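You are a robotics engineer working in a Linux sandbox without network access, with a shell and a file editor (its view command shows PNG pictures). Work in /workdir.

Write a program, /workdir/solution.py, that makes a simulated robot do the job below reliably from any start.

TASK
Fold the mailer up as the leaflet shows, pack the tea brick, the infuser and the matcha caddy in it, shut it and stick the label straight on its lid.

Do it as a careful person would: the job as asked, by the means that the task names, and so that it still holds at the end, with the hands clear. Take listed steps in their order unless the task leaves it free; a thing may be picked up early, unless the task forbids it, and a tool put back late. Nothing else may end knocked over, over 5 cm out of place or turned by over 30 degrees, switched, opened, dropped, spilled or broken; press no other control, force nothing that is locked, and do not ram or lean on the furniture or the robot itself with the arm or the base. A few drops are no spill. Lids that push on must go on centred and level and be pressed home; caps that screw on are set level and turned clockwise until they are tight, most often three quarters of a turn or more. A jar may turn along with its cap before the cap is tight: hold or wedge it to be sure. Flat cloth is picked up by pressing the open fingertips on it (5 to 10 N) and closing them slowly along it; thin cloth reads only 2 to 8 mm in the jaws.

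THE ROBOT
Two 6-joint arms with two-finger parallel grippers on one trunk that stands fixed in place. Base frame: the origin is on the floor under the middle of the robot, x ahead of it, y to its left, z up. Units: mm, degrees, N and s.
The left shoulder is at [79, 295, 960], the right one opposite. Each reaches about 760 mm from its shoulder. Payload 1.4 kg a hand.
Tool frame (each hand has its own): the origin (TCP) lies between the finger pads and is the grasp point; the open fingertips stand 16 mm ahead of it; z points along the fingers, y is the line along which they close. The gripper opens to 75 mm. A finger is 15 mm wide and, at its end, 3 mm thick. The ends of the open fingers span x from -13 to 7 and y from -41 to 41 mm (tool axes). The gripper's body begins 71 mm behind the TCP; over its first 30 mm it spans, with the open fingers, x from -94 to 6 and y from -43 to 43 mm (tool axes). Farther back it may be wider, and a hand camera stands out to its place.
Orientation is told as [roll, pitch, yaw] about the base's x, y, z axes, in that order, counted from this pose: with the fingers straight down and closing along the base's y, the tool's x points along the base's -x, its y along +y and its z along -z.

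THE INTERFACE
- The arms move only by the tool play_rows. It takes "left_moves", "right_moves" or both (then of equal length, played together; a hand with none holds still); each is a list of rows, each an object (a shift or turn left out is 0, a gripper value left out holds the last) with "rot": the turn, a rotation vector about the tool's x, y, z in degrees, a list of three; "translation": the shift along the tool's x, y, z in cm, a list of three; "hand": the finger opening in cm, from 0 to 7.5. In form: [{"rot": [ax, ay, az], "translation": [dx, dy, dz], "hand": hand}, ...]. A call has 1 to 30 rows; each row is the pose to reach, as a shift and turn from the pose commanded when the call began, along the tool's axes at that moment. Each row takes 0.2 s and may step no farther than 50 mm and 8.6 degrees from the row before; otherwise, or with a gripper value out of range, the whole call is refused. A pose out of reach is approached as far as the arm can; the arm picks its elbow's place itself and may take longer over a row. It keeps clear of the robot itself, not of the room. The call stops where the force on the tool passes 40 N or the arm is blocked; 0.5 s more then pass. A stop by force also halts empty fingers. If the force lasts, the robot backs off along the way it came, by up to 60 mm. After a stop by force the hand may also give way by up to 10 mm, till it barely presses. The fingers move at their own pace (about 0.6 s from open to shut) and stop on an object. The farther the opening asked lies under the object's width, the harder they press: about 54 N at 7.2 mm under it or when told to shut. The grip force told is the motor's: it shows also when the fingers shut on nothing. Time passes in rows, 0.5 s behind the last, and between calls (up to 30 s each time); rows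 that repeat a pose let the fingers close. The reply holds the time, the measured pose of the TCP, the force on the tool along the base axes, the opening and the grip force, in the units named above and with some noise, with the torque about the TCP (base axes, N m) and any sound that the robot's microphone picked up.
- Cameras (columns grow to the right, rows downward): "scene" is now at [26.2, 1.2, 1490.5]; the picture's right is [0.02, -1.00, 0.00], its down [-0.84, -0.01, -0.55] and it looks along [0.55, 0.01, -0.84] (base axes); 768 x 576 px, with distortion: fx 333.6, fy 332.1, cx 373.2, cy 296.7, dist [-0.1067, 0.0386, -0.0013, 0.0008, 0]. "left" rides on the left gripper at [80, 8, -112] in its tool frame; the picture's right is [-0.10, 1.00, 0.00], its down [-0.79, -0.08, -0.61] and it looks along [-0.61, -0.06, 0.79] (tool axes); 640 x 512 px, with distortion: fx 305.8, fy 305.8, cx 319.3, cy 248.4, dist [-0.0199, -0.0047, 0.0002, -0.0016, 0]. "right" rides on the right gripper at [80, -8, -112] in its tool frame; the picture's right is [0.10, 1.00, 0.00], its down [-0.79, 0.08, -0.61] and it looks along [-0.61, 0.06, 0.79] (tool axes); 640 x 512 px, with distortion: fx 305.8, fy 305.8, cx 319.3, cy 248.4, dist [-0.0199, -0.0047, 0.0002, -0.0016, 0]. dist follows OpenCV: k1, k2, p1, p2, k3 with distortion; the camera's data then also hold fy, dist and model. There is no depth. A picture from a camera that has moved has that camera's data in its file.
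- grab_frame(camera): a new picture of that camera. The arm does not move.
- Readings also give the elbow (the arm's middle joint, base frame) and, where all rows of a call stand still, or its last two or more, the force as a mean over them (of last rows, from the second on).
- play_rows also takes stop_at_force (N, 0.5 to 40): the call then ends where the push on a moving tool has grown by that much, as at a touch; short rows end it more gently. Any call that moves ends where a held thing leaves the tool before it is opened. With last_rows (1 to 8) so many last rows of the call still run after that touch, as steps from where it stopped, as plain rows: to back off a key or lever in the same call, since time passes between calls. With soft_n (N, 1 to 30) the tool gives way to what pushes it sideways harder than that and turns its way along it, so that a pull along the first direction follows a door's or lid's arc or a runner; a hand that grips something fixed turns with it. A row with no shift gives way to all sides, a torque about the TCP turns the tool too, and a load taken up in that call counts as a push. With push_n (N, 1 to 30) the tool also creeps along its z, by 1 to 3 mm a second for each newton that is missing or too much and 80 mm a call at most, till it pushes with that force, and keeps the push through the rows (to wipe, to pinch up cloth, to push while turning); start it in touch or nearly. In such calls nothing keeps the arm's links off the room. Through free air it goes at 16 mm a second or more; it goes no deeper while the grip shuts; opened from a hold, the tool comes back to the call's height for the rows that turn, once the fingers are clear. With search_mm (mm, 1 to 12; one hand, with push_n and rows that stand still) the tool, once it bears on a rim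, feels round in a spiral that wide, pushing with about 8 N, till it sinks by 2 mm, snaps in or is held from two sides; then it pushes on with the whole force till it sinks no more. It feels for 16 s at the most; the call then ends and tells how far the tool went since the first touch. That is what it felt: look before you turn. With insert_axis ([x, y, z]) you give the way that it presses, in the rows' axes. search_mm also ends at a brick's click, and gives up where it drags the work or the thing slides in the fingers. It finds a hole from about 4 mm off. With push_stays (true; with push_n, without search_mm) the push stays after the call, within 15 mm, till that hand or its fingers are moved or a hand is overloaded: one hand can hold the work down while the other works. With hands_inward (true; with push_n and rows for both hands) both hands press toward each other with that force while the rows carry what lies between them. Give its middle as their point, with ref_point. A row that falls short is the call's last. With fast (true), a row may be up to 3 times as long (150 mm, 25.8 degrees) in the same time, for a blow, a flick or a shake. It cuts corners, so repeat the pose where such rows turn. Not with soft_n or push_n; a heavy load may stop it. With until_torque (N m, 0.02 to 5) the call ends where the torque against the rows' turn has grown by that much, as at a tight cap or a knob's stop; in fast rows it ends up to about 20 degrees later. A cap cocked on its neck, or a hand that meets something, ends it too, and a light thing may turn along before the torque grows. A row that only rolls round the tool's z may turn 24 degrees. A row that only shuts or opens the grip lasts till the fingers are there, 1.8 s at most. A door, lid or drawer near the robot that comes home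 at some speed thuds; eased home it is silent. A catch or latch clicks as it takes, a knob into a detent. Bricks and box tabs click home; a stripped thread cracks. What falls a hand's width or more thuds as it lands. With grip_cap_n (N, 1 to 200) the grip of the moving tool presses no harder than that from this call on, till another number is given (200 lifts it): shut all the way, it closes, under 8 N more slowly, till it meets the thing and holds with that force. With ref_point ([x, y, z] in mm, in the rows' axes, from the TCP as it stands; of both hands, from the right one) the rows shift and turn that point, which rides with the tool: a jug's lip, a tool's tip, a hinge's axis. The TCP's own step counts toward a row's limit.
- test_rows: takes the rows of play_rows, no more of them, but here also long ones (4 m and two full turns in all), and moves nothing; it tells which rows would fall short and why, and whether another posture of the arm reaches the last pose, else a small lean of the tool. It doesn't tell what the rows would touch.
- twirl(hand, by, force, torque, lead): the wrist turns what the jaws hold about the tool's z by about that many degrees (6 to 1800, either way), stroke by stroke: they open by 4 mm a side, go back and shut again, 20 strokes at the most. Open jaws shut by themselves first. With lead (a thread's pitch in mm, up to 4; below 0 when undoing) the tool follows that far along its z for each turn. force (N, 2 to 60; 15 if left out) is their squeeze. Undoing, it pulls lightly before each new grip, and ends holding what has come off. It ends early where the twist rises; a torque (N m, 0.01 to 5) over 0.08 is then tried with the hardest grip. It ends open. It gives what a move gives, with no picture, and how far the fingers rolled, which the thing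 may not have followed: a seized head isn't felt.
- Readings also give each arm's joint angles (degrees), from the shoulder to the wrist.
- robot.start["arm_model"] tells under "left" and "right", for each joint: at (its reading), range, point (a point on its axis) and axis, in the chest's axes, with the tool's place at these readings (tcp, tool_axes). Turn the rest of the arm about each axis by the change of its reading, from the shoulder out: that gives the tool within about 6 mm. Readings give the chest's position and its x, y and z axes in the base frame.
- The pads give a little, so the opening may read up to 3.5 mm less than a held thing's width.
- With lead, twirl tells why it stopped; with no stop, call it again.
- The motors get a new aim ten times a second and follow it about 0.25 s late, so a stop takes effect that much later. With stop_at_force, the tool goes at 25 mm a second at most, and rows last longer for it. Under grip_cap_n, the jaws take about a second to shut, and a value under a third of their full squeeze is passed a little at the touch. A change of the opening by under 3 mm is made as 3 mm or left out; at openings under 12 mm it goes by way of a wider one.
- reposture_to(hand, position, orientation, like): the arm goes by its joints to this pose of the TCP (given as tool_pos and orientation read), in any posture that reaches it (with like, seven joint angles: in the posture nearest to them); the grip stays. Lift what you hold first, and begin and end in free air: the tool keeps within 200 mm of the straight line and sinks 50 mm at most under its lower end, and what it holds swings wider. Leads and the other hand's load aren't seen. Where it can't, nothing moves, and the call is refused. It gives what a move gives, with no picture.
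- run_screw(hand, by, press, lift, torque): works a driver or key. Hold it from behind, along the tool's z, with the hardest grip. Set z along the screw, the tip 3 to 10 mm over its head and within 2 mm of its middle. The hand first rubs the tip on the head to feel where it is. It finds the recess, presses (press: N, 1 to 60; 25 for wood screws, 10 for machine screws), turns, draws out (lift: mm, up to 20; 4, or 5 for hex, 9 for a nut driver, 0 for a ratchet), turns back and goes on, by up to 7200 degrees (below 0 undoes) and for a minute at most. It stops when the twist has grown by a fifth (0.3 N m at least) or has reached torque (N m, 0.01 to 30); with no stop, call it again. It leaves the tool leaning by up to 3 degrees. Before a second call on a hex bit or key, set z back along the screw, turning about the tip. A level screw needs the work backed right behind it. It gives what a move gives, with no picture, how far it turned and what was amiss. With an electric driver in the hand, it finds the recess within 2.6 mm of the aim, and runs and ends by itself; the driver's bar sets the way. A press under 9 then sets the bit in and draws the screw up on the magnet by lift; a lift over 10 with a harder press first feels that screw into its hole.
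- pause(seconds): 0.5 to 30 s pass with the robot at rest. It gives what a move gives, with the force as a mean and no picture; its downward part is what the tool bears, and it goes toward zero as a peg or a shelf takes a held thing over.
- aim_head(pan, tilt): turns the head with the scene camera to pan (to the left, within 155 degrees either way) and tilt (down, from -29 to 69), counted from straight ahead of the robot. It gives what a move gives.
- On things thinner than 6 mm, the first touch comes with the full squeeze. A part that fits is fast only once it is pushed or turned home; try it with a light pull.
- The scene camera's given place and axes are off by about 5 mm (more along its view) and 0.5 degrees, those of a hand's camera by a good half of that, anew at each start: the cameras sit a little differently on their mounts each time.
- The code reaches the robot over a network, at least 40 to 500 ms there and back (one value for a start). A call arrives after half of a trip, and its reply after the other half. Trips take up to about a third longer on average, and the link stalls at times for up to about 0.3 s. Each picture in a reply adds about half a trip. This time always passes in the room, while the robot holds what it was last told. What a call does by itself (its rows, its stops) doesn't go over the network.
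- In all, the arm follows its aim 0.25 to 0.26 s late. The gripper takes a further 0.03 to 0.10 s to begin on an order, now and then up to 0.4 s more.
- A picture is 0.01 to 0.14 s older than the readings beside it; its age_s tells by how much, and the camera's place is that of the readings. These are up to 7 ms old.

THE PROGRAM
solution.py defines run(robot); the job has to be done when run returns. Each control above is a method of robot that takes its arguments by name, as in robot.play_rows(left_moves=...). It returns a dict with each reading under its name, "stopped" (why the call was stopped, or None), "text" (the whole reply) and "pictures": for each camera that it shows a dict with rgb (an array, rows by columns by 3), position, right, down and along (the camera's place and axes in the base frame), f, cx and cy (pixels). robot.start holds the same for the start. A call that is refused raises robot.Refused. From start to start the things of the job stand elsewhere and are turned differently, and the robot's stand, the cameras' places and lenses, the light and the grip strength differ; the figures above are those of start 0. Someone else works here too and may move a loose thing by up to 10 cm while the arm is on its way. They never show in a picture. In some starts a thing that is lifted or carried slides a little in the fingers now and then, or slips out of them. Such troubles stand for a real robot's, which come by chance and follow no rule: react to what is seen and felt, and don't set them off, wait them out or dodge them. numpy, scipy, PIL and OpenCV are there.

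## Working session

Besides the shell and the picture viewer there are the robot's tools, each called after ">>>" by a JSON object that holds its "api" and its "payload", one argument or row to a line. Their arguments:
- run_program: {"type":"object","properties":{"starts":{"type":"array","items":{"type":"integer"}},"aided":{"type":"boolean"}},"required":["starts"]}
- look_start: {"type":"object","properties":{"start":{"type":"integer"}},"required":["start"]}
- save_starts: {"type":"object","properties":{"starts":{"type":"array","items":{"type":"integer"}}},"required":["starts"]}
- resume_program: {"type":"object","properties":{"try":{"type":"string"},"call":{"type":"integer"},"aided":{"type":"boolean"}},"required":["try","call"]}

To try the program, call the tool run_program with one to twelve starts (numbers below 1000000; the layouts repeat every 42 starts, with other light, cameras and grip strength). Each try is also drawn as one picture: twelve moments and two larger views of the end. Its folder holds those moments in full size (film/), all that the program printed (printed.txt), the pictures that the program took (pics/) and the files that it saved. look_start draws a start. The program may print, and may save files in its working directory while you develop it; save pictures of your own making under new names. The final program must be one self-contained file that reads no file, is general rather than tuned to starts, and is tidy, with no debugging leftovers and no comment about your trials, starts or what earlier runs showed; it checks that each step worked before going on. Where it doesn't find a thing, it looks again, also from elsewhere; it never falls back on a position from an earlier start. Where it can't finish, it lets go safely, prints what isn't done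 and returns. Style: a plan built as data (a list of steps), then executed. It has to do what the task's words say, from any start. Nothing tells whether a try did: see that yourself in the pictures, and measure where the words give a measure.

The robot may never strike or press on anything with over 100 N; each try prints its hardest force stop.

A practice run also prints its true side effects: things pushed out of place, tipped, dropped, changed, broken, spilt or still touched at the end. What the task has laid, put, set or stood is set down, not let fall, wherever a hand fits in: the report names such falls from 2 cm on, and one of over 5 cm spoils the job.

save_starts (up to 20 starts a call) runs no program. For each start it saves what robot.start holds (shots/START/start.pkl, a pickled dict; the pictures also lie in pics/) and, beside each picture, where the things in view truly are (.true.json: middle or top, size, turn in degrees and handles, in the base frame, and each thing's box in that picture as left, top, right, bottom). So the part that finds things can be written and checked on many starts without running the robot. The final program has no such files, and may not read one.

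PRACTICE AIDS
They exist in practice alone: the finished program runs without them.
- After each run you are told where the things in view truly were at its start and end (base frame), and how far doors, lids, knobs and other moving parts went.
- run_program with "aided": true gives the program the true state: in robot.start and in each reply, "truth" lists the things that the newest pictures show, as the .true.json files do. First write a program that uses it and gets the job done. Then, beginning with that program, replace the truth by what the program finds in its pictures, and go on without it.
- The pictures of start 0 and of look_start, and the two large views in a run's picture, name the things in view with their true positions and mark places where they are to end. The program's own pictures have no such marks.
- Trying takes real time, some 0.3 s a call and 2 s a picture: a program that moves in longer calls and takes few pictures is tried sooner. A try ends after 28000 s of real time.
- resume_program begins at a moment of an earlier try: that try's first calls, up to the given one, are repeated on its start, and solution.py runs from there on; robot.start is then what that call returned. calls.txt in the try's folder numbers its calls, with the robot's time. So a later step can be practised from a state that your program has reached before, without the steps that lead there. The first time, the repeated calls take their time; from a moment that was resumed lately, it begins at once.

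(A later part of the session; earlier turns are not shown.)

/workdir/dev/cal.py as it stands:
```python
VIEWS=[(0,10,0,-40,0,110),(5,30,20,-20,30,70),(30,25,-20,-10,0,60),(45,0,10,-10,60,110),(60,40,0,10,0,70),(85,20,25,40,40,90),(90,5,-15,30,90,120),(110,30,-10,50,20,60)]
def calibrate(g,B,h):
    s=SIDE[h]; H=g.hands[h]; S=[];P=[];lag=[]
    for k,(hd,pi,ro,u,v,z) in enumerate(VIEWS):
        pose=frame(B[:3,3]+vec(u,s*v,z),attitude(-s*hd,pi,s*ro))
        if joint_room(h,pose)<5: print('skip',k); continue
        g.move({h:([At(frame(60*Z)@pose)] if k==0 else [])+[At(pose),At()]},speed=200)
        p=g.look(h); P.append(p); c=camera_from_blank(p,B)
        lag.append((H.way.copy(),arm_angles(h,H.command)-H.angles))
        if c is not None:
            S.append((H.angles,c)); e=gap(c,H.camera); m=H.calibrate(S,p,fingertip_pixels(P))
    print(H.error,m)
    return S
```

```bash
cd /workdir; cat src/b_camera.py src/bb_fit.py
```

```text
# ---------------------------------------------------------------- pictures


class Picture:
    """A picture with its camera; pose holds the camera's right, down and along axes."""

    def __init__(self, data):
        axes = Rotation.from_matrix(np.column_stack([data["right"], data["down"], data["along"]])).as_matrix()
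        self.pose = frame(data["position"], axes)
        self.focal = vec(data["f"], data.get("fy", data["f"]))
        self.centre = vec(data["cx"], data["cy"])
        self.dist = np.array(data.get("dist", np.zeros(5)), float)
        self.rgb = np.ascontiguousarray(data["rgb"])

    def outline(self):
        return card_outline(self)

    def placed(self, pose):
        other = copy.copy(self)
        other.pose = pose
        return other

    def project(self, points):
        local = (np.asarray(points, float) - self.pose[:3, 3]) @ self.pose[:3, :3]
        depth = np.maximum(local[..., 2], 1)
        x, y = local[..., 0] / depth, local[..., 1] / depth
        k1, k2, p1, p2, k3 = self.dist
        r = np.minimum(x * x + y * y, 3)
        a, b = np.clip(x, -2, 2), np.clip(y, -2, 2)
        bent = [x * k + 2 * p1 * a * b + p2 * (r + 2 * a * a), y * k + p1 * (r + 2 * b * b) + 2 * p2 * a * b]
        return np.stack(bent, -1) * self.focal + self.centre

    def rays(self, pixels):
        matrix = np.array([[self.focal[0], 0, self.centre[0]], [0, self.focal[1], self.centre[1]], [0, 0, 1]])
        pixels = np.asarray(pixels, float).reshape(-1, 1, 2)
        flat = cv2.undistortPointsIter(pixels, matrix, self.dist, None, None, (3, 30, 1e-6)).reshape(-1, 2)
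        return np.c_[flat, np.ones(len(flat))] @ self.pose[:3, :3].T

    def on_level(self, pixels, height):
        rays = self.rays(pixels)
        return self.pose[:3, 3] + rays * ((height - self.pose[2, 3]) / np.minimum(rays[:, 2], -1e-3))[:, None]

    def shows(self, pixels, border=5):
        return ((pixels > border) & (pixels < vec(*self.rgb.shape[1::-1]) - 1 - border)).all(-1)


def sample(image, pixels):
    return ndimage.map_coordinates(image, [pixels[..., 1], pixels[..., 0]], order=1, mode="nearest")


def card_colours(rgb):
    """Brightness, warmth and the mask of brown card."""
    red, green, blue = cv2.split(cv2.GaussianBlur(rgb.astype(np.float32), (0, 0), 0.7))
    light = (red + green + blue) / 3
    warm = red - blue
    mask = (warm > 0.17 * (light + 25)) & (light > 22) & (green > blue + 0.3 * warm) & (green < red)
    return light, warm, mask.astype(np.uint8)


def card_outline(picture):
    """Places and outward normals of the edges between card and what is light behind it."""
    light, warm, mask = card_colours(picture.rgb)
    _, labels, stats, _ = cv2.connectedComponentsWithStats(cv2.morphologyEx(mask, cv2.MORPH_OPEN, np.ones((3, 3))))
    mask = (stats[:, cv2.CC_STAT_AREA] > 150)[labels] & (labels > 0)
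    contours = cv2.findContours(mask.astype(np.uint8), cv2.RETR_LIST, cv2.CHAIN_APPROX_NONE)[0]
    pixels = np.vstack([np.zeros((0, 2))] + [contour[:, 0] for contour in contours if len(contour) > 15])
    pixels = pixels[picture.shows(pixels)]
    soft = cv2.GaussianBlur(warm, (0, 0), 1.4)
    normals = unit(1e-6 - np.c_[tuple(sample(cv2.Sobel(soft, cv2.CV_32F, *way), pixels) for way in ((1, 0), (0, 1)))])
    steps = np.arange(-3.5, 3.6, 0.5)
    profile = sample(warm, pixels[:, None] + steps[:, None] * normals[:, None])
    inside, outside = profile[:, :2].mean(1, keepdims=True), profile[:, -2:].mean(1, keepdims=True)
    shift = steps[0] - 0.25 + 0.5 * np.clip((profile - outside) / (inside - outside + 1e-6), 0, 1).sum(1)
    beyond = sample(light, pixels[:, None] + vec(3, 5, 8)[:, None] * normals[:, None]).max(1)
    clean = (outside < 0.5 * inside - 2)[:, 0] & (beyond > 0.8 * np.median(np.append(light[mask], 70)))
    return (pixels + shift[:, None] * normals)[clean], normals[clean]


def along_edges(polygons, step):
    """Points along closed polygons, with the directions of their edges."""
    points, ways = [], []
    for polygon in polygons:
        for a, b in zip(polygon, np.roll(polygon, -1, 0)):
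            count = max(1, int(np.linalg.norm(b - a) / step))
            points.append(a + np.outer((np.arange(count) + 0.5) / count, b - a))
            ways.append(np.tile(unit(b - a), (count, 1)))
    return np.vstack(points), np.vstack(ways)


BLANK_HALF = [
    (-99.5, 0), (-101, 5.5), (-105, 9.3), (-110, 11), (-110, 90), (-108, 90), (-106.5, 116.5), (-92.7, 140),
    (-62.5, 140), (-59, 136), (-56.7, 137), (-56.7, 148), (-53.3, 148), (-50.5, 207), (50.5, 207), (53.3, 148),
    (56.7, 148), (56.7, 137), (59, 136), (62.5, 140), (92.7, 140), (106.5, 116.5), (108, 90), (110.3, 90),
    (110.5, 82), (113.3, 82), (115, 91), (120, 99.5), (126, 106.3), (133, 111.7), (145, 119.5), (158.5, 127),
    (195, 127), (210, 83), (218, 82), (218, 77), (245, 77), (253.4, 75.3), (260.6, 70.6), (265.3, 63.4),
    (267, 55), (267, 0)]
BLANK = np.array(BLANK_HALF + [(u, -v) for u, v in BLANK_HALF[-2:0:-1]], float)
SLOTS = [(np.array([(17.2, 83.5), (41, 83.5), (41, 88.6), (17.2, 88.6)]) * (a, b))[::a * b]
         for a in (1, -1) for b in (1, -1)]
BLANK_POINTS, BLANK_WAYS = along_edges([BLANK] + SLOTS, 0.5)


def fit_blank(picture, blank, vary, spread, scales):
    """Fits the flat blank's outline. vary(x) gives the poses of camera and blank; returns x and the share that fits."""
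    pixels, normals = picture.outline
    x = np.zeros(len(spread))
    if len(pixels) < 100:
        return x, 0.0
    ahead = pixels + normals[:, ::-1] * (-1, 1)
    for scale in scales:
        camera, pose = vary(x)
        view = picture.placed(inverse(pose) @ camera)
        seen = view.on_level(pixels, CARD)[:, :2]
        ways = unit(view.on_level(ahead, CARD)[:, :2] - seen)
        weight = 1.5 * min(scale, 10)
        far, index = cKDTree(np.c_[BLANK_POINTS, weight * BLANK_WAYS]).query(np.c_[seen, weight * ways])
        close = far < 3 * scale + 3
        if close.sum() < 50:
            return x, 0.0
        points = np.c_[BLANK_POINTS[index[close]], np.full(close.sum(), CARD)]
        steps = np.c_[BLANK_WAYS[index[close]], np.zeros(close.sum())]
        across = unit(view.project(points + steps) - view.project(points))[:, ::-1] * (-1, 1)

        def misfit(trial):
            camera, pose = vary(trial)
            off = picture.placed(camera).project(carry(pose, points)) - pixels[close]
            return np.r_[(off * across).sum(1), np.tile(0.3 * scale * trial / spread, int(3 * scale))]

        result = least_squares(misfit, x, loss="cauchy", f_scale=scale, max_nfev=5)
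        x = result.x
    return x, (np.abs(result.fun[:close.sum()]) < 1).sum() / len(pixels)


def camera_from_blank(picture, blank):
    """The true pose of a camera that sees the flat blank, or None."""
    x, share = fit_blank(picture, blank, lambda x: (picture.pose @ nudge(x), blank), vec(10, 10, 10, 4, 4, 4),
                         (30, 20, 12, 8, 5, 3, 2, 1, 0.7, 0.5, 0.5))
    return picture.pose @ nudge(x) if share > 0.65 else None


def fingertip_pixels(pictures):
    """Where the ends of the two open fingers show in a hand camera's pictures."""
    red = np.median([picture.rgb[175:270, :, 0] for picture in pictures], 0).astype(np.float32)
    tips = []
    for left in (205, 360):
        patch = cv2.resize(red[:, left:left + 75], None, fx=4, fy=4, interpolation=cv2.INTER_CUBIC)
        dark = patch < (np.percentile(patch, 5) + np.percentile(patch, 70)) / 2
        _, labels, stats, _ = cv2.connectedComponentsWithStats(dark.astype(np.uint8))
        rows, columns = np.nonzero(labels == 1 + stats[1:, cv2.CC_STAT_AREA].argmax())
        tips.append((left + (columns[:300].mean() - 1.5) / 4, 175 + (rows[:300].mean() - 1.5) / 4))
    return np.array(tips)


# ---------------------------------------------------------------- seeing the mailer


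def rim_table():
    """Points along both faces' outlines of all panels, their directions, and the panel of each."""
    points, ways, owners = [], [], []
    for index, (_, _, _, outline) in enumerate(PANELS.values()):
        places, along = along_edges([np.array(outline, float)], 1.5)
        for z in (0, CARD):
            points.append(np.c_[places, np.full(len(places), z)])
            ways.append(np.c_[along, np.zeros(len(places))])
            owners.append(np.full(len(places), index))
    return np.vstack(points), np.vstack(ways), np.concatenate(owners)


RIM_POINTS, RIM_WAYS, RIM_OWNERS = rim_table()


def panel_poses(box, folds):
    poses = {None: box}
    for name, (parent, *_) in PANELS.items():
        poses[name] = poses[parent] @ crease_pose(name, folds.get(name, 0))
    return np.array(list(poses.values())[1:])


def rims(poses, which=slice(None), step=0.0):
    own = poses[RIM_OWNERS[which]]
    return np.einsum("nij,nj->ni", own[:, :3, :3], RIM_POINTS[which] + step * RIM_WAYS[which]) + own[:, :3, 3]


def shadow(picture, poses):
    """The mask of the mailer in the picture."""
    mask = np.zeros(picture.rgb.shape[:2], np.uint8)
    for pose, (_, _, _, outline) in zip(poses, PANELS.values()):
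        low, high = (np.int32(8 * np.clip(picture.project(carry(pose, np.c_[outline, np.full(len(outline), z)])), -3e3, 3e3))
                     for z in (0, CARD))
        for face in [low, high, *np.stack([low, high, np.roll(high, 1, 0), np.roll(low, 1, 0)], 1)]:
            cv2.fillPoly(mask, [face], 1, shift=3)
    return mask


def silhouette(picture, poses):
    """The rim points on the mailer's outline in the picture: their numbers, pixels and outward normals."""
    mask = cv2.morphologyEx(shadow(picture, poses), cv2.MORPH_CLOSE, np.ones((3, 3)))
    pixels = picture.project(rims(poses))
    normals = unit(picture.project(rims(poses, step=0.5)) - pixels + 1e-9)[:, ::-1] * (-1, 1)
    ahead, behind = (sample(np.float32(mask), pixels + s * 1.6 * normals) > 0.5 for s in (1, -1))
    which = np.flatnonzero((ahead != behind) & picture.shows(pixels, -40))
    return which, pixels[which], (normals * np.where(ahead, -1, 1)[:, None])[which]


def fit_mailer(pictures, box, folds, spreads, scales=(24, 16, 10, 6, 4, 2.5, 1.5, 1, 0.7, 0.7)):
    """Fits the mailer's outline. spreads tells how far "box" (x, y, yaw), each fold and each picture's camera may be off.

    Returns what the fit found for each of them, its covariance, and the share of each picture's outline that fits."""
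    ends = np.cumsum([np.size(spread) for spread in spreads.values()])
    width = np.hstack(list(spreads.values())).astype(float)

    def state(x):
        parts = dict(zip(spreads, np.split(x * width, ends[:-1])))
        shift = parts.pop("box", np.zeros(3))
        found = {"box": box @ nudge((shift[0], shift[1], 0, 0, 0, shift[2]))}
        found.update({picture: picture.pose @ nudge(parts.pop(picture, np.zeros(6))) for picture in pictures})
        return {**folds, **found, **{name: folds.get(name, 0) + part[0] for name, part in parts.items()}}

    def misfit(x, pairs):
        now = state(x)
        poses = panel_poses(now["box"], now)
        return np.concatenate([((picture.placed(now[picture]).project(rims(poses, which)) - seen) * normals).sum(1)
                               for picture, (which, seen, normals) in zip(pictures, pairs)])

    x = np.zeros(len(width))
    for scale in scales:
        now, pairs, counts = state(x), [], []
        for picture in pictures:
            seen, outward = picture.outline
            which, pixels, normals = silhouette(picture.placed(now[picture]), panel_poses(now["box"], now))
            weight = 3 * min(scale, 15) + 2
            far, index = cKDTree(np.c_[pixels, weight * normals]).query(np.c_[seen, weight * outward])
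            close = far < 2.5 * scale + 3
            pairs.append((which[index[close]], seen[close], normals[index[close]]))
            counts.append(max((far < 40).sum(), 30))
        off = misfit(x, pairs)
        slopes = np.column_stack([(misfit(x + 0.01 * way, pairs) - off) / 0.01 for way in np.eye(len(x))])
        step = np.zeros(len(x))
        for _ in range(4):
            weights = 0.05 / (scale**2 + (off + slopes @ step)**2)
            firmness = slopes.T * weights @ slopes + np.eye(len(x))
            step = -np.linalg.solve(firmness, slopes.T @ (weights * off) + x)
        x += step
    scatter = np.linalg.inv(firmness) * np.outer(width, width)
    unsure = {key: scatter[a:b, a:b] for key, a, b in zip(spreads, np.r_[0, ends], ends)}
    fitting = np.split(np.abs(off + slopes @ step) < 1.5, np.cumsum([len(pair[0]) for pair in pairs])[:-1])
    return state(x), unsure, [part.sum() / count for part, count in zip(fitting, counts)]
```

```bash
cd /workdir; cat src/c_rig.py
```

```text
# ---------------------------------------------------------------- moving the hands


class Trouble(Exception):
    """A step did not work."""


JOINT_STIFFNESS = vec(80, 80, 80, 10, 10, 10)
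JOINT_LAG = vec(0.25, 0.85, 0.55, 0.45, 0.45, 0.35)
FINGER_ENDS = np.array([(5, 39.7, 0), (5, -39.7, 0)])
JOINT_PLAY = vec(0.11, 0.02, 0, 0, 0, 0.05)
# An arm's errors: joint offsets, sag of joints 2 to 5, pose of the arm's foot, pose of the camera.
ERROR_MEAN = np.r_[0, 0.2, 0.6, 0.5, 0, 0, 0.05, 0.03, 0.33, 0.85, 5, 0, -2.5, 0.15, -1.25, 0, 0, 0, 0, -0.25, 0, 0]
ERROR_SPREAD = np.r_[0.7, 0.8, 0.8, 3, 2, 2, 0.015, 0.03, 0.1, 0.15, 12, 5, 3, 0.25, 0.35, 0.05, [2.5] * 3, [0.3] * 3]


class Hand:
    """One arm: what was commanded, what is read, and where its fingertips truly are."""

    def __init__(self, name, reply):
        self.name = name
        self.error = ERROR_MEAN.copy()
        self.mount = None
        self.take(reply)
        self.grip = min(self.opening, 75)
        self.start_from_reading()

    def take(self, reply):
        axes = Rotation.from_euler("xyz", reply[self.name + "_orientation"], degrees=True).as_matrix() @ FINGERS_DOWN
        self.reading = frame(vec(*reply[self.name + "_tool_pos"]) + TIP * axes[:, 2], axes)
        self.angles = arm_angles(self.name, self.reading)
        self.opening = reply[self.name + "_opening"]
        self.force = vec(*reply[self.name + "_ft_force"])

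    def start_from_reading(self):
        self.command, self.aim = self.reading, self.angles
        self.way, self.push = np.zeros(6), np.zeros(3)

    @staticmethod
    def joint_error(q, error):
        pitch = q[1] + q[2] + q[3] - 90
        wrist = cos(pitch) * (1.1 + 0.53 * cos(q[4]))
        elbow = wrist + 5.43 * sin(q[1] + q[2] - ELBOW_CRANK)
        weights = vec(elbow + 8.4 * sin(q[1]), elbow, wrist, -0.53 * sin(q[4]) * sin(pitch))
        return error[:6] + np.r_[0, error[6:10] * weights, 0]

    def foot_error(self, error):
        foot = frame(vec(60, 300 * SIDE[self.name], 920))
        return foot @ nudge(error[10:16]) @ inverse(foot)

    def true_pose(self, q, error=None):
        error = self.error if error is None else error
        return self.foot_error(error) @ arm_chain(self.name, q + self.joint_error(q, error))[0]

    def angles_for(self, pose):
        wanted = arm_angles(self.name, inverse(self.foot_error(self.error)) @ pose)
        q = wanted
        for _ in range(2):
            q = wanted - self.joint_error(q, self.error)
        return q

    @property
    def pose(self):
        return self.true_pose(self.angles - JOINT_PLAY * self.way)

    @property
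    def goal(self):
        return self.true_pose(self.aim)

    @property
    def camera(self):
        return self.pose @ self.mount @ nudge(self.error[16:])

    def follow(self, rows):
        """For each row: the joint angles, the way each joint last turned, the pose to command, grip and push."""
        aim, way, command = self.aim, self.way, self.command
        for at in rows:
            q = self.angles_for(at.pose)
            if (q < JOINT_LOW - 3).any() or (q > JOINT_HIGH + 3).any():
                raise Trouble(f"the {self.name} hand cannot reach {at.pose[:3, 3].round()}")
            aim, way = q, np.clip(way + (q - aim) / 0.15, -1, 1)
            strain = np.degrees(arm_levers(self.name, q).T @ at.push / JOINT_STIFFNESS)
            strain /= max(1, np.abs(strain).max() / 13.5)
            led = arm_chain(self.name, np.clip(q + JOINT_LAG * way + strain, JOINT_LOW, JOINT_HIGH - 1))[0]
            size = (np.linalg.norm(gap(led, command).reshape(2, 3), axis=1) / (47, 8.5)).max()
            command = led if size <= 1 else between(command, led, 1 / size)
            yield aim, way, command, at.grip, at.push

    def calibrate(self, sightings, picture, tips):
        """Fits the arm's errors to sightings (joint angles, camera pose, its covariance); returns the misfit of each."""
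        floor = np.diag(np.repeat([0.4, 0.08], 3)**2)
        weights = [np.linalg.cholesky(np.linalg.inv(2 * scatter + floor)).T for _, _, scatter in sightings]

        def misfit(x):
            error = ERROR_MEAN + x * ERROR_SPREAD
            mount = self.mount @ nudge(error[16:])
            poses = [weight @ gap(inverse(camera) @ self.true_pose(q, error) @ mount, np.eye(4))
                     for weight, (q, camera, _) in zip(weights, sightings)]
            ends = picture.placed(mount).project(FINGER_ENDS)
            return np.r_[np.ravel(poses), np.ravel(ends[ends[:, 0].argsort()] - tips) / 0.6, x]

        first = least_squares(misfit, np.zeros(len(ERROR_MEAN)))
        result = least_squares(misfit, first.x, loss="soft_l1", f_scale=2)
        self.error = ERROR_MEAN + result.x * ERROR_SPREAD
        return np.linalg.norm(result.fun[:6 * len(sightings)].reshape(-1, 6), axis=1)


def between(start, end, share):
    step = gap(end, start) * share
    return frame(start[:3, 3] + step[:3], turn(step[3:]) @ start[:3, :3])


class At:
    """A waypoint: fingertip pose, finger opening and the force to exert. What is left out stays as it was."""

    def __init__(self, pose=None, grip=None, push=None, speed=None, rows=1):
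        self.pose, self.grip, self.speed, self.rows = pose, grip, speed, rows
        self.push = None if push is None else np.zeros(3) + push

    def after(self, last):
        fields = zip((self.pose, self.grip, self.push), (last.pose, last.grip, last.push))
        return At(*(old if new is None else new for new, old in fields), self.speed, self.rows)

    def rows_from(self, last, speed):
        shift, twist = np.linalg.norm(gap(self.pose, last.pose).reshape(2, 3), axis=1)
        change = np.linalg.norm(self.push - last.push)
        return int(np.ceil(max(shift / (0.2 * (self.speed or speed)), twist / 7, change / 4, self.rows)))

    def toward(self, end, share):
        return At(between(self.pose, end.pose, share), end.grip, self.push + share * (end.push - self.push))


class Rig:
    """Moves the fingertips along true poses, leading each joint by what its friction holds back."""

    def __init__(self, robot):
        self.robot = robot
        self.reply = robot.start if "left_tool_pos" in robot.start else robot.pause(seconds=0.5)
        self.hands = {name: Hand(name, self.reply) for name in HANDS}
        self.heard = ""

    def take(self, reply):
        self.reply = reply
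        self.heard += reply["text"]
        for hand in self.hands.values():
            hand.take(reply)
        return reply

    def move(self, paths, speed=150, **options):
        """Paths list waypoints for each hand; the hands go through them in step."""
        rows = {name: [] for name in paths}
        now = {name: At(self.hands[name].goal, self.hands[name].grip, self.hands[name].push) for name in paths}
        for index in range(max(map(len, paths.values()))):
            then = {name: (path[index] if index < len(path) else At()).after(now[name]) for name, path in paths.items()}
            count = max(then[name].rows_from(now[name], speed) for name in paths)
            for name in paths:
                rows[name] += [now[name].toward(then[name], (k + 1) / count) for k in range(count)]
            now = then
        done, shortfalls = 0, 0
        while done < len(rows[name]):
            played, short = self.play({name: some[done:done + 30] for name, some in rows.items()}, options)
            done, shortfalls = done + played, shortfalls + short
            if shortfalls > 2:
                raise Trouble("a pose is out of reach")

    def play(self, rows, options):
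        """Returns how many rows were played, and whether the last of them fell short."""
        states = {name: list(self.hands[name].follow(some)) for name, some in rows.items()}
        moves = {}
        for name, some in states.items():
            origin = inverse(self.hands[name].command @ frame(-TIP * Z))
            steps = [(origin @ command @ frame(-TIP * Z), grip) for _, _, command, grip, _ in some]
            moves[name + "_moves"] = [{"translation": (step[:3, 3] / 10).tolist(), "rot": rotvec(step[:3, :3]).tolist(),
                                       "hand": float(grip) / 10} for step, grip in steps]
        reply = self.take(self.robot.play_rows(**moves, **options))
        short = {name: int(row) for name, row in re.findall(r"(left|right) hand out of reach.*?rows? (\d+)", reply["text"])}
        played = min(short.values(), default=len(some))
        for name, some in states.items():
            hand = self.hands[name]
            hand.aim, hand.way, hand.command, hand.grip, hand.push = some[played - 1]
            if reply["stopped"] or name in short:
                hand.start_from_reading()
                with contextlib.suppress(self.robot.Refused):
                    self.swing(name, hand.goal)
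        if reply["stopped"]:
            raise Trouble(reply["stopped"])
        return played, bool(short)

    def swing(self, name, pose):
        """Goes through free air by the joints. That also tells the commanded pose anew."""
        hand = self.hands[name]
        q = hand.angles_for(pose)
        way = np.clip(hand.way + (q - hand.aim) / 0.15, -1, 1)
        command = arm_chain(name, q + JOINT_LAG * way)[0]
        euler = Rotation.from_matrix(command[:3, :3] @ FINGERS_DOWN).as_euler("xyz", degrees=True)
        self.take(self.robot.reposture_to(hand=name, position=carry(command, -TIP * Z).tolist(), orientation=euler.tolist(),
                                          like=np.insert(q, 2, 0).tolist()))
        hand.aim, hand.way, hand.command, hand.push = q, way, command, np.zeros(3)

    def look(self, camera):
        picture = Picture(self.robot.grab_frame(camera=camera)["pictures"][camera])
        if camera in HANDS:
            hand = self.hands[camera]
            if hand.mount is None:
                hand.mount = inverse(hand.reading) @ picture.pose
            return picture.placed(hand.camera)
        return picture
```

```bash
cd /workdir; cat src/e_job.py
```

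```text
# ---------------------------------------------------------------- working on the mailer

MIRROR = np.diag([1.0, -1.0, 1.0, 1.0])

GOODS = {"tea brick": (46, 0, 7, [(0, -30, 75), (2, -36, 18), (2, -48, 16), (2, -49, 11)]),
         "infuser": (44, 90, 0, [(-4, 20, 75), (-6, 14, 15), (-7, -2, 13), (-7, -2, 9)]),
         "matcha caddy": (55, 90, 0, [(0, 42, 75), (0, 46, 42), (1, 56, 34), (1, 56, 14), (2, 46, 13), (2, 46, 9)])}


def lean(back, out, spin):
    """Axes of the left hand: it leans toward the lid and to the left; spin turns its camera from the front to the left."""
    return turn((-out, back, 0)) @ turn(-Z * spin) @ FINGERS_DOWN


def to(point, axes, finger=0, **more):
    """A waypoint in the mailer's frame; the tip of a finger that far along the closing line goes to the point."""
    return At(frame(point, axes) @ frame((-2, -finger, 0)), **more)


class Job:
    def __init__(self, rig):
        self.rig = rig
        self.hands = rig.hands
        self.box = frame((400, 0, TABLE))
        self.folds = {}

    def placed(self, hand, at):
        """Paths are written for the left hand; the right hand takes their mirror image."""
        mirror = np.eye(4) if hand == "left" else MIRROR
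        at = copy.copy(at)
        if at.pose is not None:
            at.pose = self.box @ mirror @ at.pose @ mirror
        if at.push is not None:
            at.push = (self.box @ mirror)[:3, :3] @ at.push
        return at

    def move(self, hand, path, other=None, **options):
        paths = {hand: path, OTHER[hand]: other} if other else {hand: path}
        self.rig.move({name: [self.placed(name, at) for at in some] for name, some in paths.items()}, **options)

    def braced(self, hand, path, **options):
        """The other hand, which holds the mailer down, takes up the level part of the push."""
        down = self.hands[OTHER[hand]].push * Z
        self.move(hand, path, [At() if at.push is None else At(push=down + at.push * (-0.7, 0.7, 0)) for at in path], **options)

    def steer(self, hand, path, speed=50):
        """Pushes along a path, learning from each lag what force the card takes."""
        arm, extra, last = self.hands[hand], np.zeros(3), path[0].push
        to_box = self.placed(hand, At(push=0)) and (self.box @ (np.eye(4) if hand == "left" else MIRROR))[:3, :3].T
        for at in path:
            extra, last = Rotation.align_vectors([at.push], [last])[0].apply(extra), at.push
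            for _ in range(3):
                self.braced(hand, [At(at.pose, at.grip, at.push + extra)], speed=speed)
                lag, levers = gap(arm.goal, arm.pose)[:3], arm_levers(hand, arm.angles)
                more = 0.7 * np.linalg.solve(1000 * levers / JOINT_STIFFNESS @ levers.T + np.eye(3), lag)
                self.note('steer', (to_box @ lag).round(), (at.push + extra))
                extra += to_box @ more * min(1, 2.5 / np.linalg.norm(more))
                if np.linalg.norm(lag) < 6:
                    break

    def park(self):
        self.rig.move({hand: [At(frame((380, s * max(300, 290 + s * self.box[1, 3]), 890), lean(-25, s * 10, s * 20)))]
                       for hand, s in SIDE.items()}, speed=220)

    def hold(self, hand, point=(0, 55), axes=lean(0, 35, 90), grip=55, force=22):
        self.move(hand, [to((point[0] - 45, max(point[1], 170), 110), axes, grip=grip, speed=220),
                         to((point[0] - 12, point[1] + 15, 70), axes), to((*point, 12), axes),
                         to((*point, CARD), axes, speed=25), At(push=-force * Z)])

    def let_go(self, hand):
        self.move(hand, [At(push=0, rows=4), self.shifted(hand, (-12, 15, 70)), self.shifted(hand, (-45, 100, 110))])

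    def shifted(self, hand, shift, **more):
        mirror = np.eye(4) if hand == "left" else MIRROR
        return At(frame(shift) @ mirror @ inverse(self.box) @ self.hands[hand].goal @ mirror, **more)

    def drag(self, target, spot=(0, 115)):
        """Both hands press on the card and slide it."""
        axes = lean(-15, 25, 45)
        down = [to((*spot, 70), axes, grip=0, speed=220), to((*spot, 12), axes), to((*spot, CARD), axes, speed=25),
                At(push=-7 * Z)]
        self.move("left", down, down)
        paths = {}
        for hand in HANDS:
            start = self.hands[hand].goal
            stops = [between(self.box, target, share) @ inverse(self.box) @ start for share in (0.5, 1)]
            way = unit(stops[1][:3, 3] - start[:3, 3] + 1e-6)
            paths[hand] = [At(frame(stop[:3, 3], start[:3, :3]), push=4 * way - 7 * Z, rows=4) for stop in stops]
            paths[hand] += [At(rows=2), At(push=0, rows=6), At(frame(50 * Z) @ paths[hand][-1].pose, speed=120)]
        self.rig.move(paths, speed=60)
        self.box = target
        self.locate()

    def press(self, hand, force):
        """Sets the downward push by what the arm feels."""
        arm = self.hands[hand]
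        self.rig.move({hand: [At(push=arm.push - Z * np.clip(force - np.linalg.norm(arm.force), -6, 10), rows=2)]})

    def bear(self, hand, way, travel):
        """Pushes harder and harder till the fingers have gone that far, then lets the crease settle."""
        arm, way = self.hands[hand], self.placed(hand, At(push=way)).push
        start = arm.pose
        for _ in range(12):
            self.rig.move({hand: [At(push=arm.push + 2 * way)]})
            if gap(arm.pose, start)[:3] @ way > travel or np.linalg.norm(arm.force) > 31:
                break
        self.note('bear', arm.push, arm.force, gap(arm.pose, start)[:3] @ way)
        self.rig.move({hand: [At(push=arm.push - 4 * way), At(rows=22)]})

    def prise(self, hand, edge, way, axes, roll=38):
        """One finger presses on the card while the other, squeezing against a flap's edge, is rolled upward."""
        way = vec(*way, 0)
        rest, sign = vec(*edge, CARD) - 70 * way, -np.sign(axes[:, 1] @ way)

        def rolled(angle, opening, **more):
            return to(rest, turn(np.cross(way, Z) * (angle - 1.5)) @ axes, sign * opening / 2, **more)

        start = rolled(0, 75, speed=20)
        self.move(hand, [At(frame(70 * Z) @ start.pose, 75, speed=220), At(frame(10 * Z) @ start.pose), start,
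                         At(push=-17 * Z)])
        self.peek('down', ())
        self.press(hand, 28)
        self.peek('pressed', ())
        self.move(hand, [rolled(0, 69, grip=40, rows=6), rolled(3, 69, rows=3)], grip_cap_n=10)
        self.peek('pinched', ())
        width = self.hands[hand].opening
        self.move(hand, [rolled(22, width - 2, rows=10), rolled(roll, width - 8, rows=6)], grip_cap_n=14)
        self.peek('prise')
        self.move(hand, [At(grip=75, rows=3)], grip_cap_n=200)
        self.let_go(hand)

    def lift_lid(self):
        def wing(back, bend, out=0, tilt=0, **more):
            pose = inverse(panel_pose("front", {"front": tilt})) @ panel_pose("left wing", {"back": back, "left wing": bend})
            along = -vec(sin(10), cos(10), 0)
            return At(pose @ frame(vec(172, 100, CARD / 2) - out * along, np.column_stack([np.cross(-Z, along), -Z, along])), **more)

        axes = lean(-18, 15, 90)
        self.hold("right", (-88, 50), axes, grip=0, force=10)
        at = wing(0, 25, tilt=11).pose
        self.move("left", [At(frame((-10, 50, 30)) @ at, 50, speed=220), At(frame((-5, 45, 3)) @ at), At(at, speed=60), At(grip=0, rows=6)])
        self.peek('pinch')
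        self.move("right", [At(push=0, rows=3), to((-88, 50, 35), axes), to((-35, 55, 35), axes),
                            to((-35, 55, CARD), axes, speed=40), At(push=-16 * Z)])
        self.peek('held')
        self.move("left", [wing(25, 22), wing(50, 14), wing(75, 6), wing(100, 0)], speed=80)
        self.peek('up')
        self.move("left", [wing(75, 6), wing(55, 12), At(grip=50, rows=3), wing(55, 12, out=60)], speed=100)
        self.let_go("right")

    def crease_back(self):
        def arc(angle, out, force, v=55, radius=125, **more):
            return to((55.5 + radius * cos(angle), v, radius * sin(angle)), lean(0, out, 0),
                      push=force * vec(-sin(angle), 0, cos(angle)), **more)

        self.hold("right", (-12, 138), lean(-22, 30, 0), grip=0, force=18)
        self.move("left", [arc(25, 55, 0, v=170, grip=0), arc(25, 55, 0, v=100)])
        self.move("left", [arc(55, 57, 1, 75), arc(88, 55, 1), arc(112, 50, 1, radius=110), arc(130, 42, 2, radius=60),
                           arc(140, 35, 4, radius=38), At(rows=2)], speed=100)
        self.bear("left", vec(-0.45, 0, -0.9), 17)
        self.peek('shut', ('left',))
        self.move("left", [arc(160, 35, 3, radius=45), arc(120, 50, 0, radius=70), arc(70, 55, 0, 75, 90), arc(65, 50, 0, v=170)])
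        self.let_go("right")

    def crease_front(self):
        def arc(angle, radius, back, force, **more):
            return to((-55.5 - radius * cos(angle), 34, 1.4 + radius * sin(angle)), lean(back, 30 + angle / 14, 90), -17.5,
                      push=force * vec(sin(angle + 10), 0, cos(angle + 10)), **more)

        self.hold("right", (32, 32), lean(-3, 30, 90), grip=0, force=21)
        self.move("left", [arc(40, 90, -30, 0, grip=35, speed=220), arc(6, 66, -35, 0), arc(3, 56, -35, 0, speed=40)])
        self.peek('before', ('left',))
        self.move("left", [arc(6, 42, -35, 1)], speed=40)
        self.steer("left", [arc(angle, 43, -35, 5) for angle in (40, 65, 85, 105, 125, 143)])
        self.bear("left", vec(0.45, 0, -0.9), 10)
        self.peek('borne', ('left',))
        self.braced("left", [arc(130, 44, -35, 1), arc(100, 44, -33, 0), arc(70, 50, -30, 0), arc(80, 110, -25, 0)], speed=100)
        self.let_go("right")

    def clamp(self, hand, z=22):
        """Pinches the front wall, sets it upright and presses it on the table."""
        def wall(angle, v, z, **more):
            at = to((-55.5, v, z), lean(0, 30, 90), **more)
            at.pose = panel_pose("front", {"front": angle - 90}) @ at.pose
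            return at

        angle = min(self.folds["front"], 86)
        self.move(hand, [wall(angle - 8, 150, 110, grip=45, speed=220), wall(angle, 55, 75), wall(angle, 35, z, speed=80),
                         At(grip=0, rows=5), wall(89, 35, z, push=-12 * Z, rows=5)])

    def unclamp(self, hand):
        self.move(hand, [At(push=0, rows=4), At(grip=40, rows=3), self.shifted(hand, (0, 25, 60)), self.shifted(hand, (-20, 110, 100))])

    def carry_to(self, hand, target):
        """Slides the mailer, by its clamped front wall."""
        there = target @ inverse(self.box) @ self.hands[hand].goal
        self.rig.move({hand: [At(push=0), At(frame(9 * Z) @ self.hands[hand].goal), At(frame(9 * Z) @ there), At(there, rows=2),
                              At(push=-12 * Z)]}, speed=80)
        self.box = target
        self.sight()

    def crease_back_ear(self, hand):
        def arc(angle, radius, z, axes, force=1.3, **more):
            return to((55.5 - radius * sin(angle), 90 + radius * cos(angle), z), lean(*axes),
                      push=force * vec(-cos(angle), -sin(angle), 0), **more)

        self.move(hand, [arc(-10, 110, 80, (-5, 48, 0), 0, grip=0, speed=220), arc(-37, 75, 30, (-5, 48, 0), 0, speed=150),
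                         arc(-58, 51, 18, (-5, 48, 0), 0), arc(-30, 38, 18, (-8, 50, 0)), arc(0, 37, 18, (-22, 54, -2)),
                         arc(30, 38, 17, (-36, 48, -12)), arc(60, 39, 16, (-43, 42, -16)), arc(90, 40, 14, (-48, 24, -12)),
                         arc(120, 40, 12, (-49, 11, -5)), arc(143, 39, 10, (-52, 5, -6)), At(rows=20)], speed=60)
        self.peek('ear', (hand,))
        self.move(hand, [arc(110, 42, 14, (-49, 12, -5), 0), arc(95, 62, 30, (-46, 20, -5), 0), arc(85, 75, 80, (-38, 25, 10), 0)], speed=80)

    def crease_front_ear(self, hand):
        def arc(angle, radius, z, back, opening, force=1.3, **more):
            return to((radius * sin(angle) - 55.5, 90 + radius * cos(angle), z), lean(back, 40, 90), opening / 2, grip=opening,
                      push=force * vec(cos(angle), -sin(angle), 0), **more)

        self.move(hand, [arc(-45, 55, 80, -12, 20, 0, speed=150), arc(-55, 46, 20, -12, 20, 0, speed=150), arc(0, 38, 20, -12, 30), arc(45, 38, 20, -10, 55),
                         arc(85, 38, 20, -6, 55), arc(120, 38, 22, -3, 48), arc(135, 38, 22, 0, 36)], speed=60)
        self.move(hand, [to((-46.5, 57, 22), lean(0, 40, 90), grip=21, push=0, rows=3), At(rows=20)])
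        self.peek('ear', (hand,))
        self.move(hand, [to((-40, 57, 24), lean(0, 40, 90), grip=45), to((-45, 70, 80), lean(-10, 35, 90))], speed=80)

    def roll_side(self, hand):
        def arc(outer, inner, out, opening, force, u=-10):
            pose = panel_pose("left inner", {"left outer": outer, "left top": min(90, 0.8 * inner), "left inner": max(inner - 90, 0.2 * inner)})
            return to(carry(pose, (u, 195, 0)), lean(0, out, 0) @ turn(Y * -28), -opening / 2, grip=opening, push=force * pose[:3, 2])

        axes, holder = lean(0, 48, 0) @ turn(Y * -28), OTHER[hand]
        down = self.shifted(holder, (0, 0, 0))
        self.move(hand, [to((-20, 200, 90), axes, grip=0, speed=220), to((-20, 232, 45), axes)])
        self.move(hand, [At(), to((-20, 226, 20), axes)], [At(push=0), self.shifted(holder, (0, 0, 42), speed=100)])
        self.peek('lifted', (hand,))
        self.move(hand, [to((-20, 199, 16), axes), arc(8, 8, 48, 0, 0.5, -20), At()], [At(), down, At(push=-12 * Z)], speed=60)
        self.peek('under', (hand,))
        self.move(hand, [arc(*row) for row in ((25, 15, 48, 0, 1, -17), (50, 18, 48, 0, 1, -13), (85, 20, 35, 40, 1.5), (90, 40, 20, 70, 2.5), (90, 70, 15, 70, 2.5), (90, 95, 10, 60, 2.5),
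                                               (90, 120, 5, 52, 2.5), (90, 145, 3, 38, 2), (90, 157, 0, 31, 1.5))], speed=60)
        self.peek('rolled', (hand,))
        self.move(hand, [At(grip=0, rows=6)])

    def seat_tabs(self, hand):
        axes = lean(0, 0, 0) @ turn(Y * -28)
        self.move(hand, [At(grip=8, rows=3)])
        tab(self, 'loose', hand)
        self.move(hand, [to((-6, 88, 14), axes, push=-12 * Z, rows=8), At(rows=4)])
        tab(self, 'slid', hand)
        self.move(hand, [to((-8, 89, 16), axes, push=0)])
        return "click" in self.rig.heard

    def side(self, hand, target):
        holder = OTHER[hand]
        self.clamp(holder)
        self.carry_to(holder, target)
        self.crease_back_ear(hand)
        self.crease_front_ear(hand)
        self.rig.heard = ""
        self.roll_side(hand)
        if not self.seat_tabs(hand):
            raise Trouble("no click")
        axes = lean(0, 0, 0) @ turn(Y * -28)
        self.move(hand, [At(grip=30)])
        self.move(hand, [to((-15, 89, 72), axes)])
        self.unclamp(holder)

    def crease_flap(self, hand, name, point, slant, lid, angle):
        """Takes a flap of the lid by its edge and folds it, leaning the lid back meanwhile."""
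        along = -vec(sin(slant), cos(slant), 0)

        def held(lid, angle, out=0, **more):
            return At(panel_pose(name, {"back": 89, "lid": lid, name: angle})
                      @ frame(vec(*point, CARD / 2) - out * along, np.column_stack([np.cross(-Z, along), -Z, along])), **more)

        first = self.folds["lid"], self.folds[name.replace("left", hand)]
        near = held(*first)
        near.pose[:3, :3] = held(first[0], max(first[1], 12)).pose[:3, :3]
        self.move(hand, [At(near.pose @ frame(-60 * Z), 45, speed=220), near, At(grip=0, rows=5)])
        self.peek('gripped', (hand,))
        self.move(hand, [held(first[0] + share * (lid - first[0]), share * angle) for share in (0.3, 0.55, 0.8, 1)] + [At(rows=15)], speed=90)
        self.peek('folded', (hand,))
        self.move(hand, [held(0.75 * lid, 0.75 * angle), held(0.5 * lid, 0.54 * angle)], speed=90)
        self.move(hand, [At(grip=30)])
        self.move(hand, [held(0.5 * lid, 0.54 * angle, 60)])

    def lean_lid(self, hand):
        def lid(angle, **more):
            return to(carry(panel_pose("lid", {"back": 89, "lid": angle}), (190, 55, CARD + 2)), lean(-45, 20, 0), **more)

        self.move(hand, [lid(25, grip=0), lid(0), lid(-40, push=(1.5, 0, -1), speed=80), At(rows=10), lid(-10, push=0), lid(20)])

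    def pack(self, name):
        width, spin, roll, way = GOODS[name]
        place = self.find(name)
        grasp = max((place @ frame(axes=turn(Z * heading)) @ to((0, 0, 7), lean(-25, 0, 0)).pose
                     for heading in range(0, 360, 180 if name == "tea brick" else 10)), key=lambda pose: joint_room("left", pose))
        self.rig.move({"left": [At(grip=75)]})
        self.rig.swing("left", frame(100 * Z) @ grasp)
        self.rig.move({"left": [At(frame(35 * Z) @ grasp), At(grasp, speed=70)]})
        self.rig.move({"left": [At(grip=width - 8)]})
        self.peek('gripped', ('left',))
        self.rig.move({"left": [At(frame(90 * Z) @ grasp)]})
        path = [to(point, turn(-Z * spin) @ turn(-X * roll) @ lean(-25, 0, 0)) for point in way]
        self.rig.swing("left", self.box @ frame((-10, 130 - way[0][1], 25)) @ path[0].pose)
        self.move("left", path[:1])
        self.peek('over', ('left',))
        self.move("left", path[1:], speed=60)
        self.peek('down', ('left',))
        self.move("left", [At(grip=width + 6)])
        self.move("left", [self.shifted("left", (-5, 8, 70), speed=80), self.shifted("left", (-20, 100, 100))])

    def wings_in(self):
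        """On each side one finger holds a wing in, while the other presses the lid down by its tuck flap."""
        def span(lid, wing, tuck=64, off=0, **more):
            folds = {"back": 89, "lid": lid, "left wing": wing, "tuck": tuck}
            low = carry(panel_pose("left wing", folds), (185, 113, -1))
            high = carry(panel_pose("tuck", folds), (243, 45, 0))
            line = unit(low - high)
            across = unit(np.cross(line, lean(-3, 50, 0)[:, 2]))
            axes = np.column_stack([across, line, np.cross(across, line)])
            return to(high + off * Y - min(off, 14) * panel_pose("tuck", folds)[:3, 2], axes, -28, grip=56, push=(0, 0, 0) if off else (0, -2.5, -1), **more)

        lid = self.folds["lid"]
        for path in ([span(lid, 90, off=70, speed=220), span(lid, 90, off=24, speed=150), span(lid + 8, 106, 61)],
                     [span(10, 110)], [span(25, 110, 66)], [span(42, 108, 68)], [span(58, 104, 70), At(rows=15)]):
            self.move("left", path, path, speed=50)
            self.peek('in', ('left', 'right'))
        path = [span(56, 90, off=70)]
        self.move("left", path, path, speed=100)

    def tuck_in(self, hand):
        def flap(lid, tuck, off=0, **more):
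            def point(lid, tuck):
                return carry(panel_pose("tuck", {"back": 90, "lid": lid, "tuck": tuck}), (242, -35, -1 - off))

            levers = np.degrees([point(lid + 1, tuck), point(lid, tuck + 1)] - point(lid, tuck))
            force = np.linalg.pinv(levers) @ (4 * (lid - 25), 2.2 * (tuck - 60))
            return to(point(lid, tuck), lean(-35, 25, 90), -15, grip=30, push=0 if off else force, **more)

        holder, axes = OTHER[hand], lean(-3, 50, 0)
        self.move(holder, [to((80, 140, 90), axes, grip=0, speed=220), to((72, 25, 20), axes), to((62, 22, 0), axes, speed=30), At(push=-12 * Z)])
        lid, tuck = self.folds["lid"], self.folds["tuck"]
        self.move(hand, [flap(lid, tuck, off=50, speed=220), flap(lid, tuck, off=2)], speed=40)
        self.peek('flap',('left','right'))
        for rows in (((42, 68), (47, 100), (52, 115)), ((62, 115),), ((75, 108),)):
            self.braced(hand, [flap(*row) for row in rows], speed=40)
            self.note(rows, flap(*rows[-1]).push)
            self.peek('flap',('left','right'))
        self.braced(hand, [At(push=0, rows=2)])
        self.move(hand, [At(grip=45)])
        self.move(hand, [self.shifted(hand, (-25, 15, 35))])
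        self.peek('free')
        self.move(holder, [At(push=0, rows=3), to((72, 25, 20), axes), to((80, 140, 90), axes)])
        axes = lean(-10, 25, 90)
        self.move(hand, [to((-30, 0, 140), axes, grip=0), to((-22, 0, 90), axes), to((-30, 0, 57), axes, push=-3 * Z, speed=40), At(push=-8 * Z), At(rows=20)])
        self.peek('pressed')
        self.move(hand, [At(push=0, rows=2), to((-42, 30, 110), axes)])
```

```bash
cd /workdir; cat dev/dbg.py dev/e.py dev/mk.sh dev/l; cat src/a_*.py 2>/dev/null; ls src
```

```text
ERR1= {'left': [-0.646, 0.05, 0.294, 4.005, 1.006, 0.768, 0.051, 0.034, 0.366, 0.912, 20.758, 0.187, -3.288, 0.144, -0.891, -0.003, 3.22, 0.142, -3.45, -0.486, 0.361, 0.17], 'right': [-0.412, 0.741, -0.019, 0.655, -0.01, -1.281, 0.035, 0.057, 0.297, 0.883, 3.069, 3.692, -1.503, 0.084, -1.3, -0.002, 0.373, -1.125, 0.886, -0.432, -0.074, -0.38]}

import time,pickle,os,sys,traceback
np.set_printoptions(precision=1,suppress=True,linewidth=170)
class Spy:
    """dev wrapper: counts calls, keeps the truth, prints odd lines"""
    def __init__(s,robot,n=0):
        s._r=robot; s.start=robot.start; s.Refused=robot.Refused; s.n=n; s.T={t['name']:t for t in robot.start.get('truth',[])}; s.t0=time.time(); s.all=dict(s.T)
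    def __getattr__(s,name):
        def f(**k):
            r=getattr(s._r,name)(**k); s.n+=1
            if name=='grab_frame':
                s.T={t['name']:t for t in r.get('truth',[])}; s.all.update(s.T)
            else:
                extra=[l for l in r['text'].split('\n') if not l.startswith(('t:','left_','right_','chest','head','left joints','right joints'))]
                if extra: print('   NOTE',s.n,extra)
            return r
        return f
    def say(s,tag=''):
        T=s.T; ab=lambda k:''.join(w[0] for w in k.split()[1:])
        print(f'  [{s.n}] {tag}',' '.join(f"{ab(k)}={t['now']:.0f}" for k,t in T.items() if 'now' in t and abs(t['now'])>1),(T['mailer']['centre'],T['mailer']['yaw'],T['mailer']['tilt']) if 'mailer' in T else '')
    def box(s):
        m=s.all['mailer']; return frame(vec(*m['centre'][:2],TABLE),turn(Z*(m['yaw']+90)))
def show(g,h,B=np.eye(4),tag=''):
    H=g.hands[h]; I=inverse(B); print(f"  {tag} {h[0]} aim{(I@H.goal)[:3,3]} at{(I@H.pose)[:3,3]} F{I[:3,:3]@H.force} g{H.opening}")
def save(g,tag='',**more):
    pickle.dump(dict(n=g.robot.n,hands={h:H.__dict__ for h,H in g.hands.items()},all=g.robot.all,**more),open(f'state_{g.robot.n}.pkl','wb'))
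    if tag is not None: print('SAVED',g.robot.n,tag,f"t={g.reply['t']:.0f} real={time.time()-g.robot.t0:.0f}")
def begin(robot):
    import base64
    robot=Spy(robot); g=Rig(robot); S={}
    if STATE:
        S=pickle.loads(base64.b64decode(STATE)); robot.n+=S['n']; robot.all={**S['all'],**robot.T}
        for h in HANDS: g.hands[h].__dict__.update(S['hands'][h])
        for h,H in g.hands.items():
            if len(H.error)!=len(ERROR_MEAN): H.error=np.array(ERR1[h])
        g.take(g.reply)
    return robot,g,S
def ang(g,*names,cams=('scene',)):
    T={}
    for c in cams:
        g.look(c); T.update(g.robot.T)
        if all('mailer '+n in T for n in names): break
    return ','.join(f"{T['mailer '+n]['now']:.1f}" if 'mailer '+n in T else '?' for n in names)
NAMES={'front':'front wall','back':'back wall','lid':'lid','tuck':'tuck flap',**{f'{s} {a}':f'{s} {b}' for s in HANDS for a,b in (('front ear','front ear'),('back ear','back ear'),('outer','outer wall'),('top','wall top'),('inner','inner wall'),('wing','lid wing'))}}
def folds_now(g,cams=('scene',),tag=None):
    T={}
    for c in cams: g.look(c); T.update(g.robot.T)
    A=g.robot.all; m=A['mailer']; I=inverse(g.robot.box())
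    def put(n,v):
        if 'mailer '+n not in T: T['mailer '+n]=A['mailer '+n]=dict(now=v)
    for h,s in SIDE.items():
        for w,k in (('back',1),('front',-1)):
            t=T.get(f'mailer {h} {w} ear')
            if t: a=I[:3,:3]@t['axis']*s; put(w+' wall',(atan(k*a[2],a[0])+60)%360-60)
        t=T.get(f'mailer {h} lid wing')
        if t:
            a=I[:3,:3]@t['axis']*s; p=carry(I,t['pivot'])-53*a; put('back wall',atan(p[2]-1.4,p[0]-55.5)); put('lid',(atan(a[2],a[0])+60)%360-60-T['mailer back wall']['now'])
    f={k:A['mailer '+n]['now'] for k,n in NAMES.items() if 'mailer '+n in A}
    if tag is not None: print(g.robot.n,tag,' '.join(f"{''.join(w[0] for w in k.split())}={v:.0f}" for k,v in f.items() if abs(v)>2.5 and 'mailer '+NAMES[k] in T),(*map(round,m['centre']),round(m['yaw']+90),m['tilt']) if 'mailer' in T else '')
    return f
def attitude(heading, pitch=0, roll=0):
    return turn(Z * heading) @ turn(-Y * pitch) @ turn(X * roll) @ FINGERS_DOWN
def _locate(s):
    s.park(); s.folds=folds_now(s.rig,tag='locate'); s.box=s.rig.robot.box()
Job.locate=_locate
def peek(s,tag='',cams=('scene','left','right')):
    I=inverse(s.box); g=s.rig
    print('   ',' '.join(f"{h[0]}{(I@H.pose)[:3,3].round()}d{(I[:3,:3]@gap(H.pose,H.goal)[:3]).round()}F{(I[:3,:3]@H.force).round()}g{H.opening}" for h,H in g.hands.items()).replace('. ',' ').replace('.]',']').replace('  ',' '))
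    folds_now(g,cams,tag); keep(s,None)
Job.peek=peek
def start(robot):
    robot,g,S=begin(robot); j=Job(g); j.__dict__.update(S.get('job',{}))
    if 'job' not in S and 'mailer' in robot.all: j.box=robot.box()
    sys.stdout=open('log.txt','w',1)
    return j
def keep(j,tag=''): save(j.rig,tag,job={k:v for k,v in j.__dict__.items() if k not in('rig','hands')})
def run(robot):
    j=start(robot)
    try: go(j)
    except BaseException: print(''.join(traceback.format_exception(*sys.exc_info(),limit=-3)))
Job.note=lambda s,*a:print('     ',*a)
def tab(j,tag,h='left'):
    f=folds_now(j.rig,(h,)); H=j.hands[h]; keep(j,None); I=inverse(j.box)
    print(j.rig.robot.n,tag,[round(float(f[k]),1) for k in ('front','back',h+' outer',h+' top',h+' inner')],'tab',carry(panel_pose(h+' inner',f),(0,211*SIDE[h],1.4))[1:],'hand',(I@H.pose)[:3,3],I[:3,:3]@H.force,H.opening,j.rig.reply[h+'_gripper_force'])
def _sight(s):
    s.folds=folds_now(s.rig,('left','right'),tag='sight'); s.box=s.rig.robot.box()
Job.sight=_sight
def spot(x,y,yaw): return frame((x,y,TABLE),turn(Z*yaw))
def _find(s,name):
    s.rig.look('scene'); t=s.rig.robot.all[name]; return frame((*t['centre'][:2],t['foot_top_z'][0]),turn(Z*t['yaw']))
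Job.find=_find
def goods(j):
    I=inverse(j.rig.robot.box()); print([(carry(I,t['centre']).round(),t['yaw'],t['tilt']) for t in map(j.rig.robot.all.get,GOODS)])
def lab(j,tag,cams=('right',)):
    j.peek(tag,cams); t=j.rig.robot.all['label']; print('      label',t['centre'],carry(inverse(j.rig.robot.box()),t['centre']),t['size'],t['yaw']+90,t['tilt'],t['foot_top_z'],j.rig.reply['right_gripper_force'])
def pinch(tilt,slant,roll=0): return turn(Y*tilt)@turn(Z*slant)@np.column_stack([-Y,-Z,X])@turn(Z*roll)
def go(j):
    g=j.rig; g.look('scene'); t=g.robot.all['label']; L=frame(t['centre'],turn(Z*(t['yaw']+90))); SL=-15
    def under(x,z,w,**more): return At(L@frame((x-43,0,z),pinch(60,SL,20))@frame((2,-w/2,13)),grip=w,**more)
    g.move({'right':[At(grip=44)]}); g.swing('right',under(-22,30,44).pose); g.move({'right':[under(-5,-5,44),under(0,-3,44)]},speed=50); lab(j,'at')
    g.move({'right':[under(2,20,44)]},speed=30); lab(j,'lifted')
    g.move({'right':[under(2,20,w) for w in (36,28,20,13,0)]+[At(rows=2)]}); lab(j,'pinched')
    g.move({'right':[under(12,55,0),under(32,105,0)]},speed=40); lab(j,'up')
    def lay(beta,angle,up=0,back=0,**more):
        return At(j.box@frame((44.5-back-74*cos(angle),-15,56+up+74*sin(angle)),pinch(beta,SL))@frame((-1,0,0)),**more)
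    g.move({'right':[lay(50,54,50),lay(50,54,8)]}); lab(j,'over',('right','left','scene'))
    g.move({'right':[lay(50,54,-1),lay(45,35)]},speed=30); lab(j,'touch')
    g.move({'right':[lay(40,12)]},speed=30); lab(j,'laid')
    ax=lean(10,45,0)
    j.move('left',[to((30,60,130),ax),to((30,-20,68),ax),to((30,-20,56),ax,speed=30),At(push=-4*Z)]); lab(j,'pinned',('right','left'))
    g.move({'right':[At(grip=14)]}); lab(j,'open',('right','left'))
    g.move({'right':[lay(40,10,0,30)]},speed=30); lab(j,'out',('right','left'))
    g.move({'right':[lay(45,10,40,50)]}); 
    j.move('left',[At(push=0),to((30,-20,80),ax)]); lab(j,'free',('right','left'))
cd /workdir; (cat src/*.py; if [ -n "$1" ]; then echo "STATE='$(base64 -w0 runs/$1/state_$2.pkl)'"; else echo "STATE=None"; fi; cat dev/dbg.py dev/cal.py dev/e.py) > solution.py; python3 -m py_compile solution.py
#!/bin/sh
cd /workdir; n=$(ls runs | tail -1 | cut -d_ -f1); for d in runs/${n}_*; do echo "== $d"; cat $d/log.txt | tail -${1:-200}; done
aa_geom.py
ab_card.py
b_camera.py
bb_fit.py
c_rig.py
e_job.py
```

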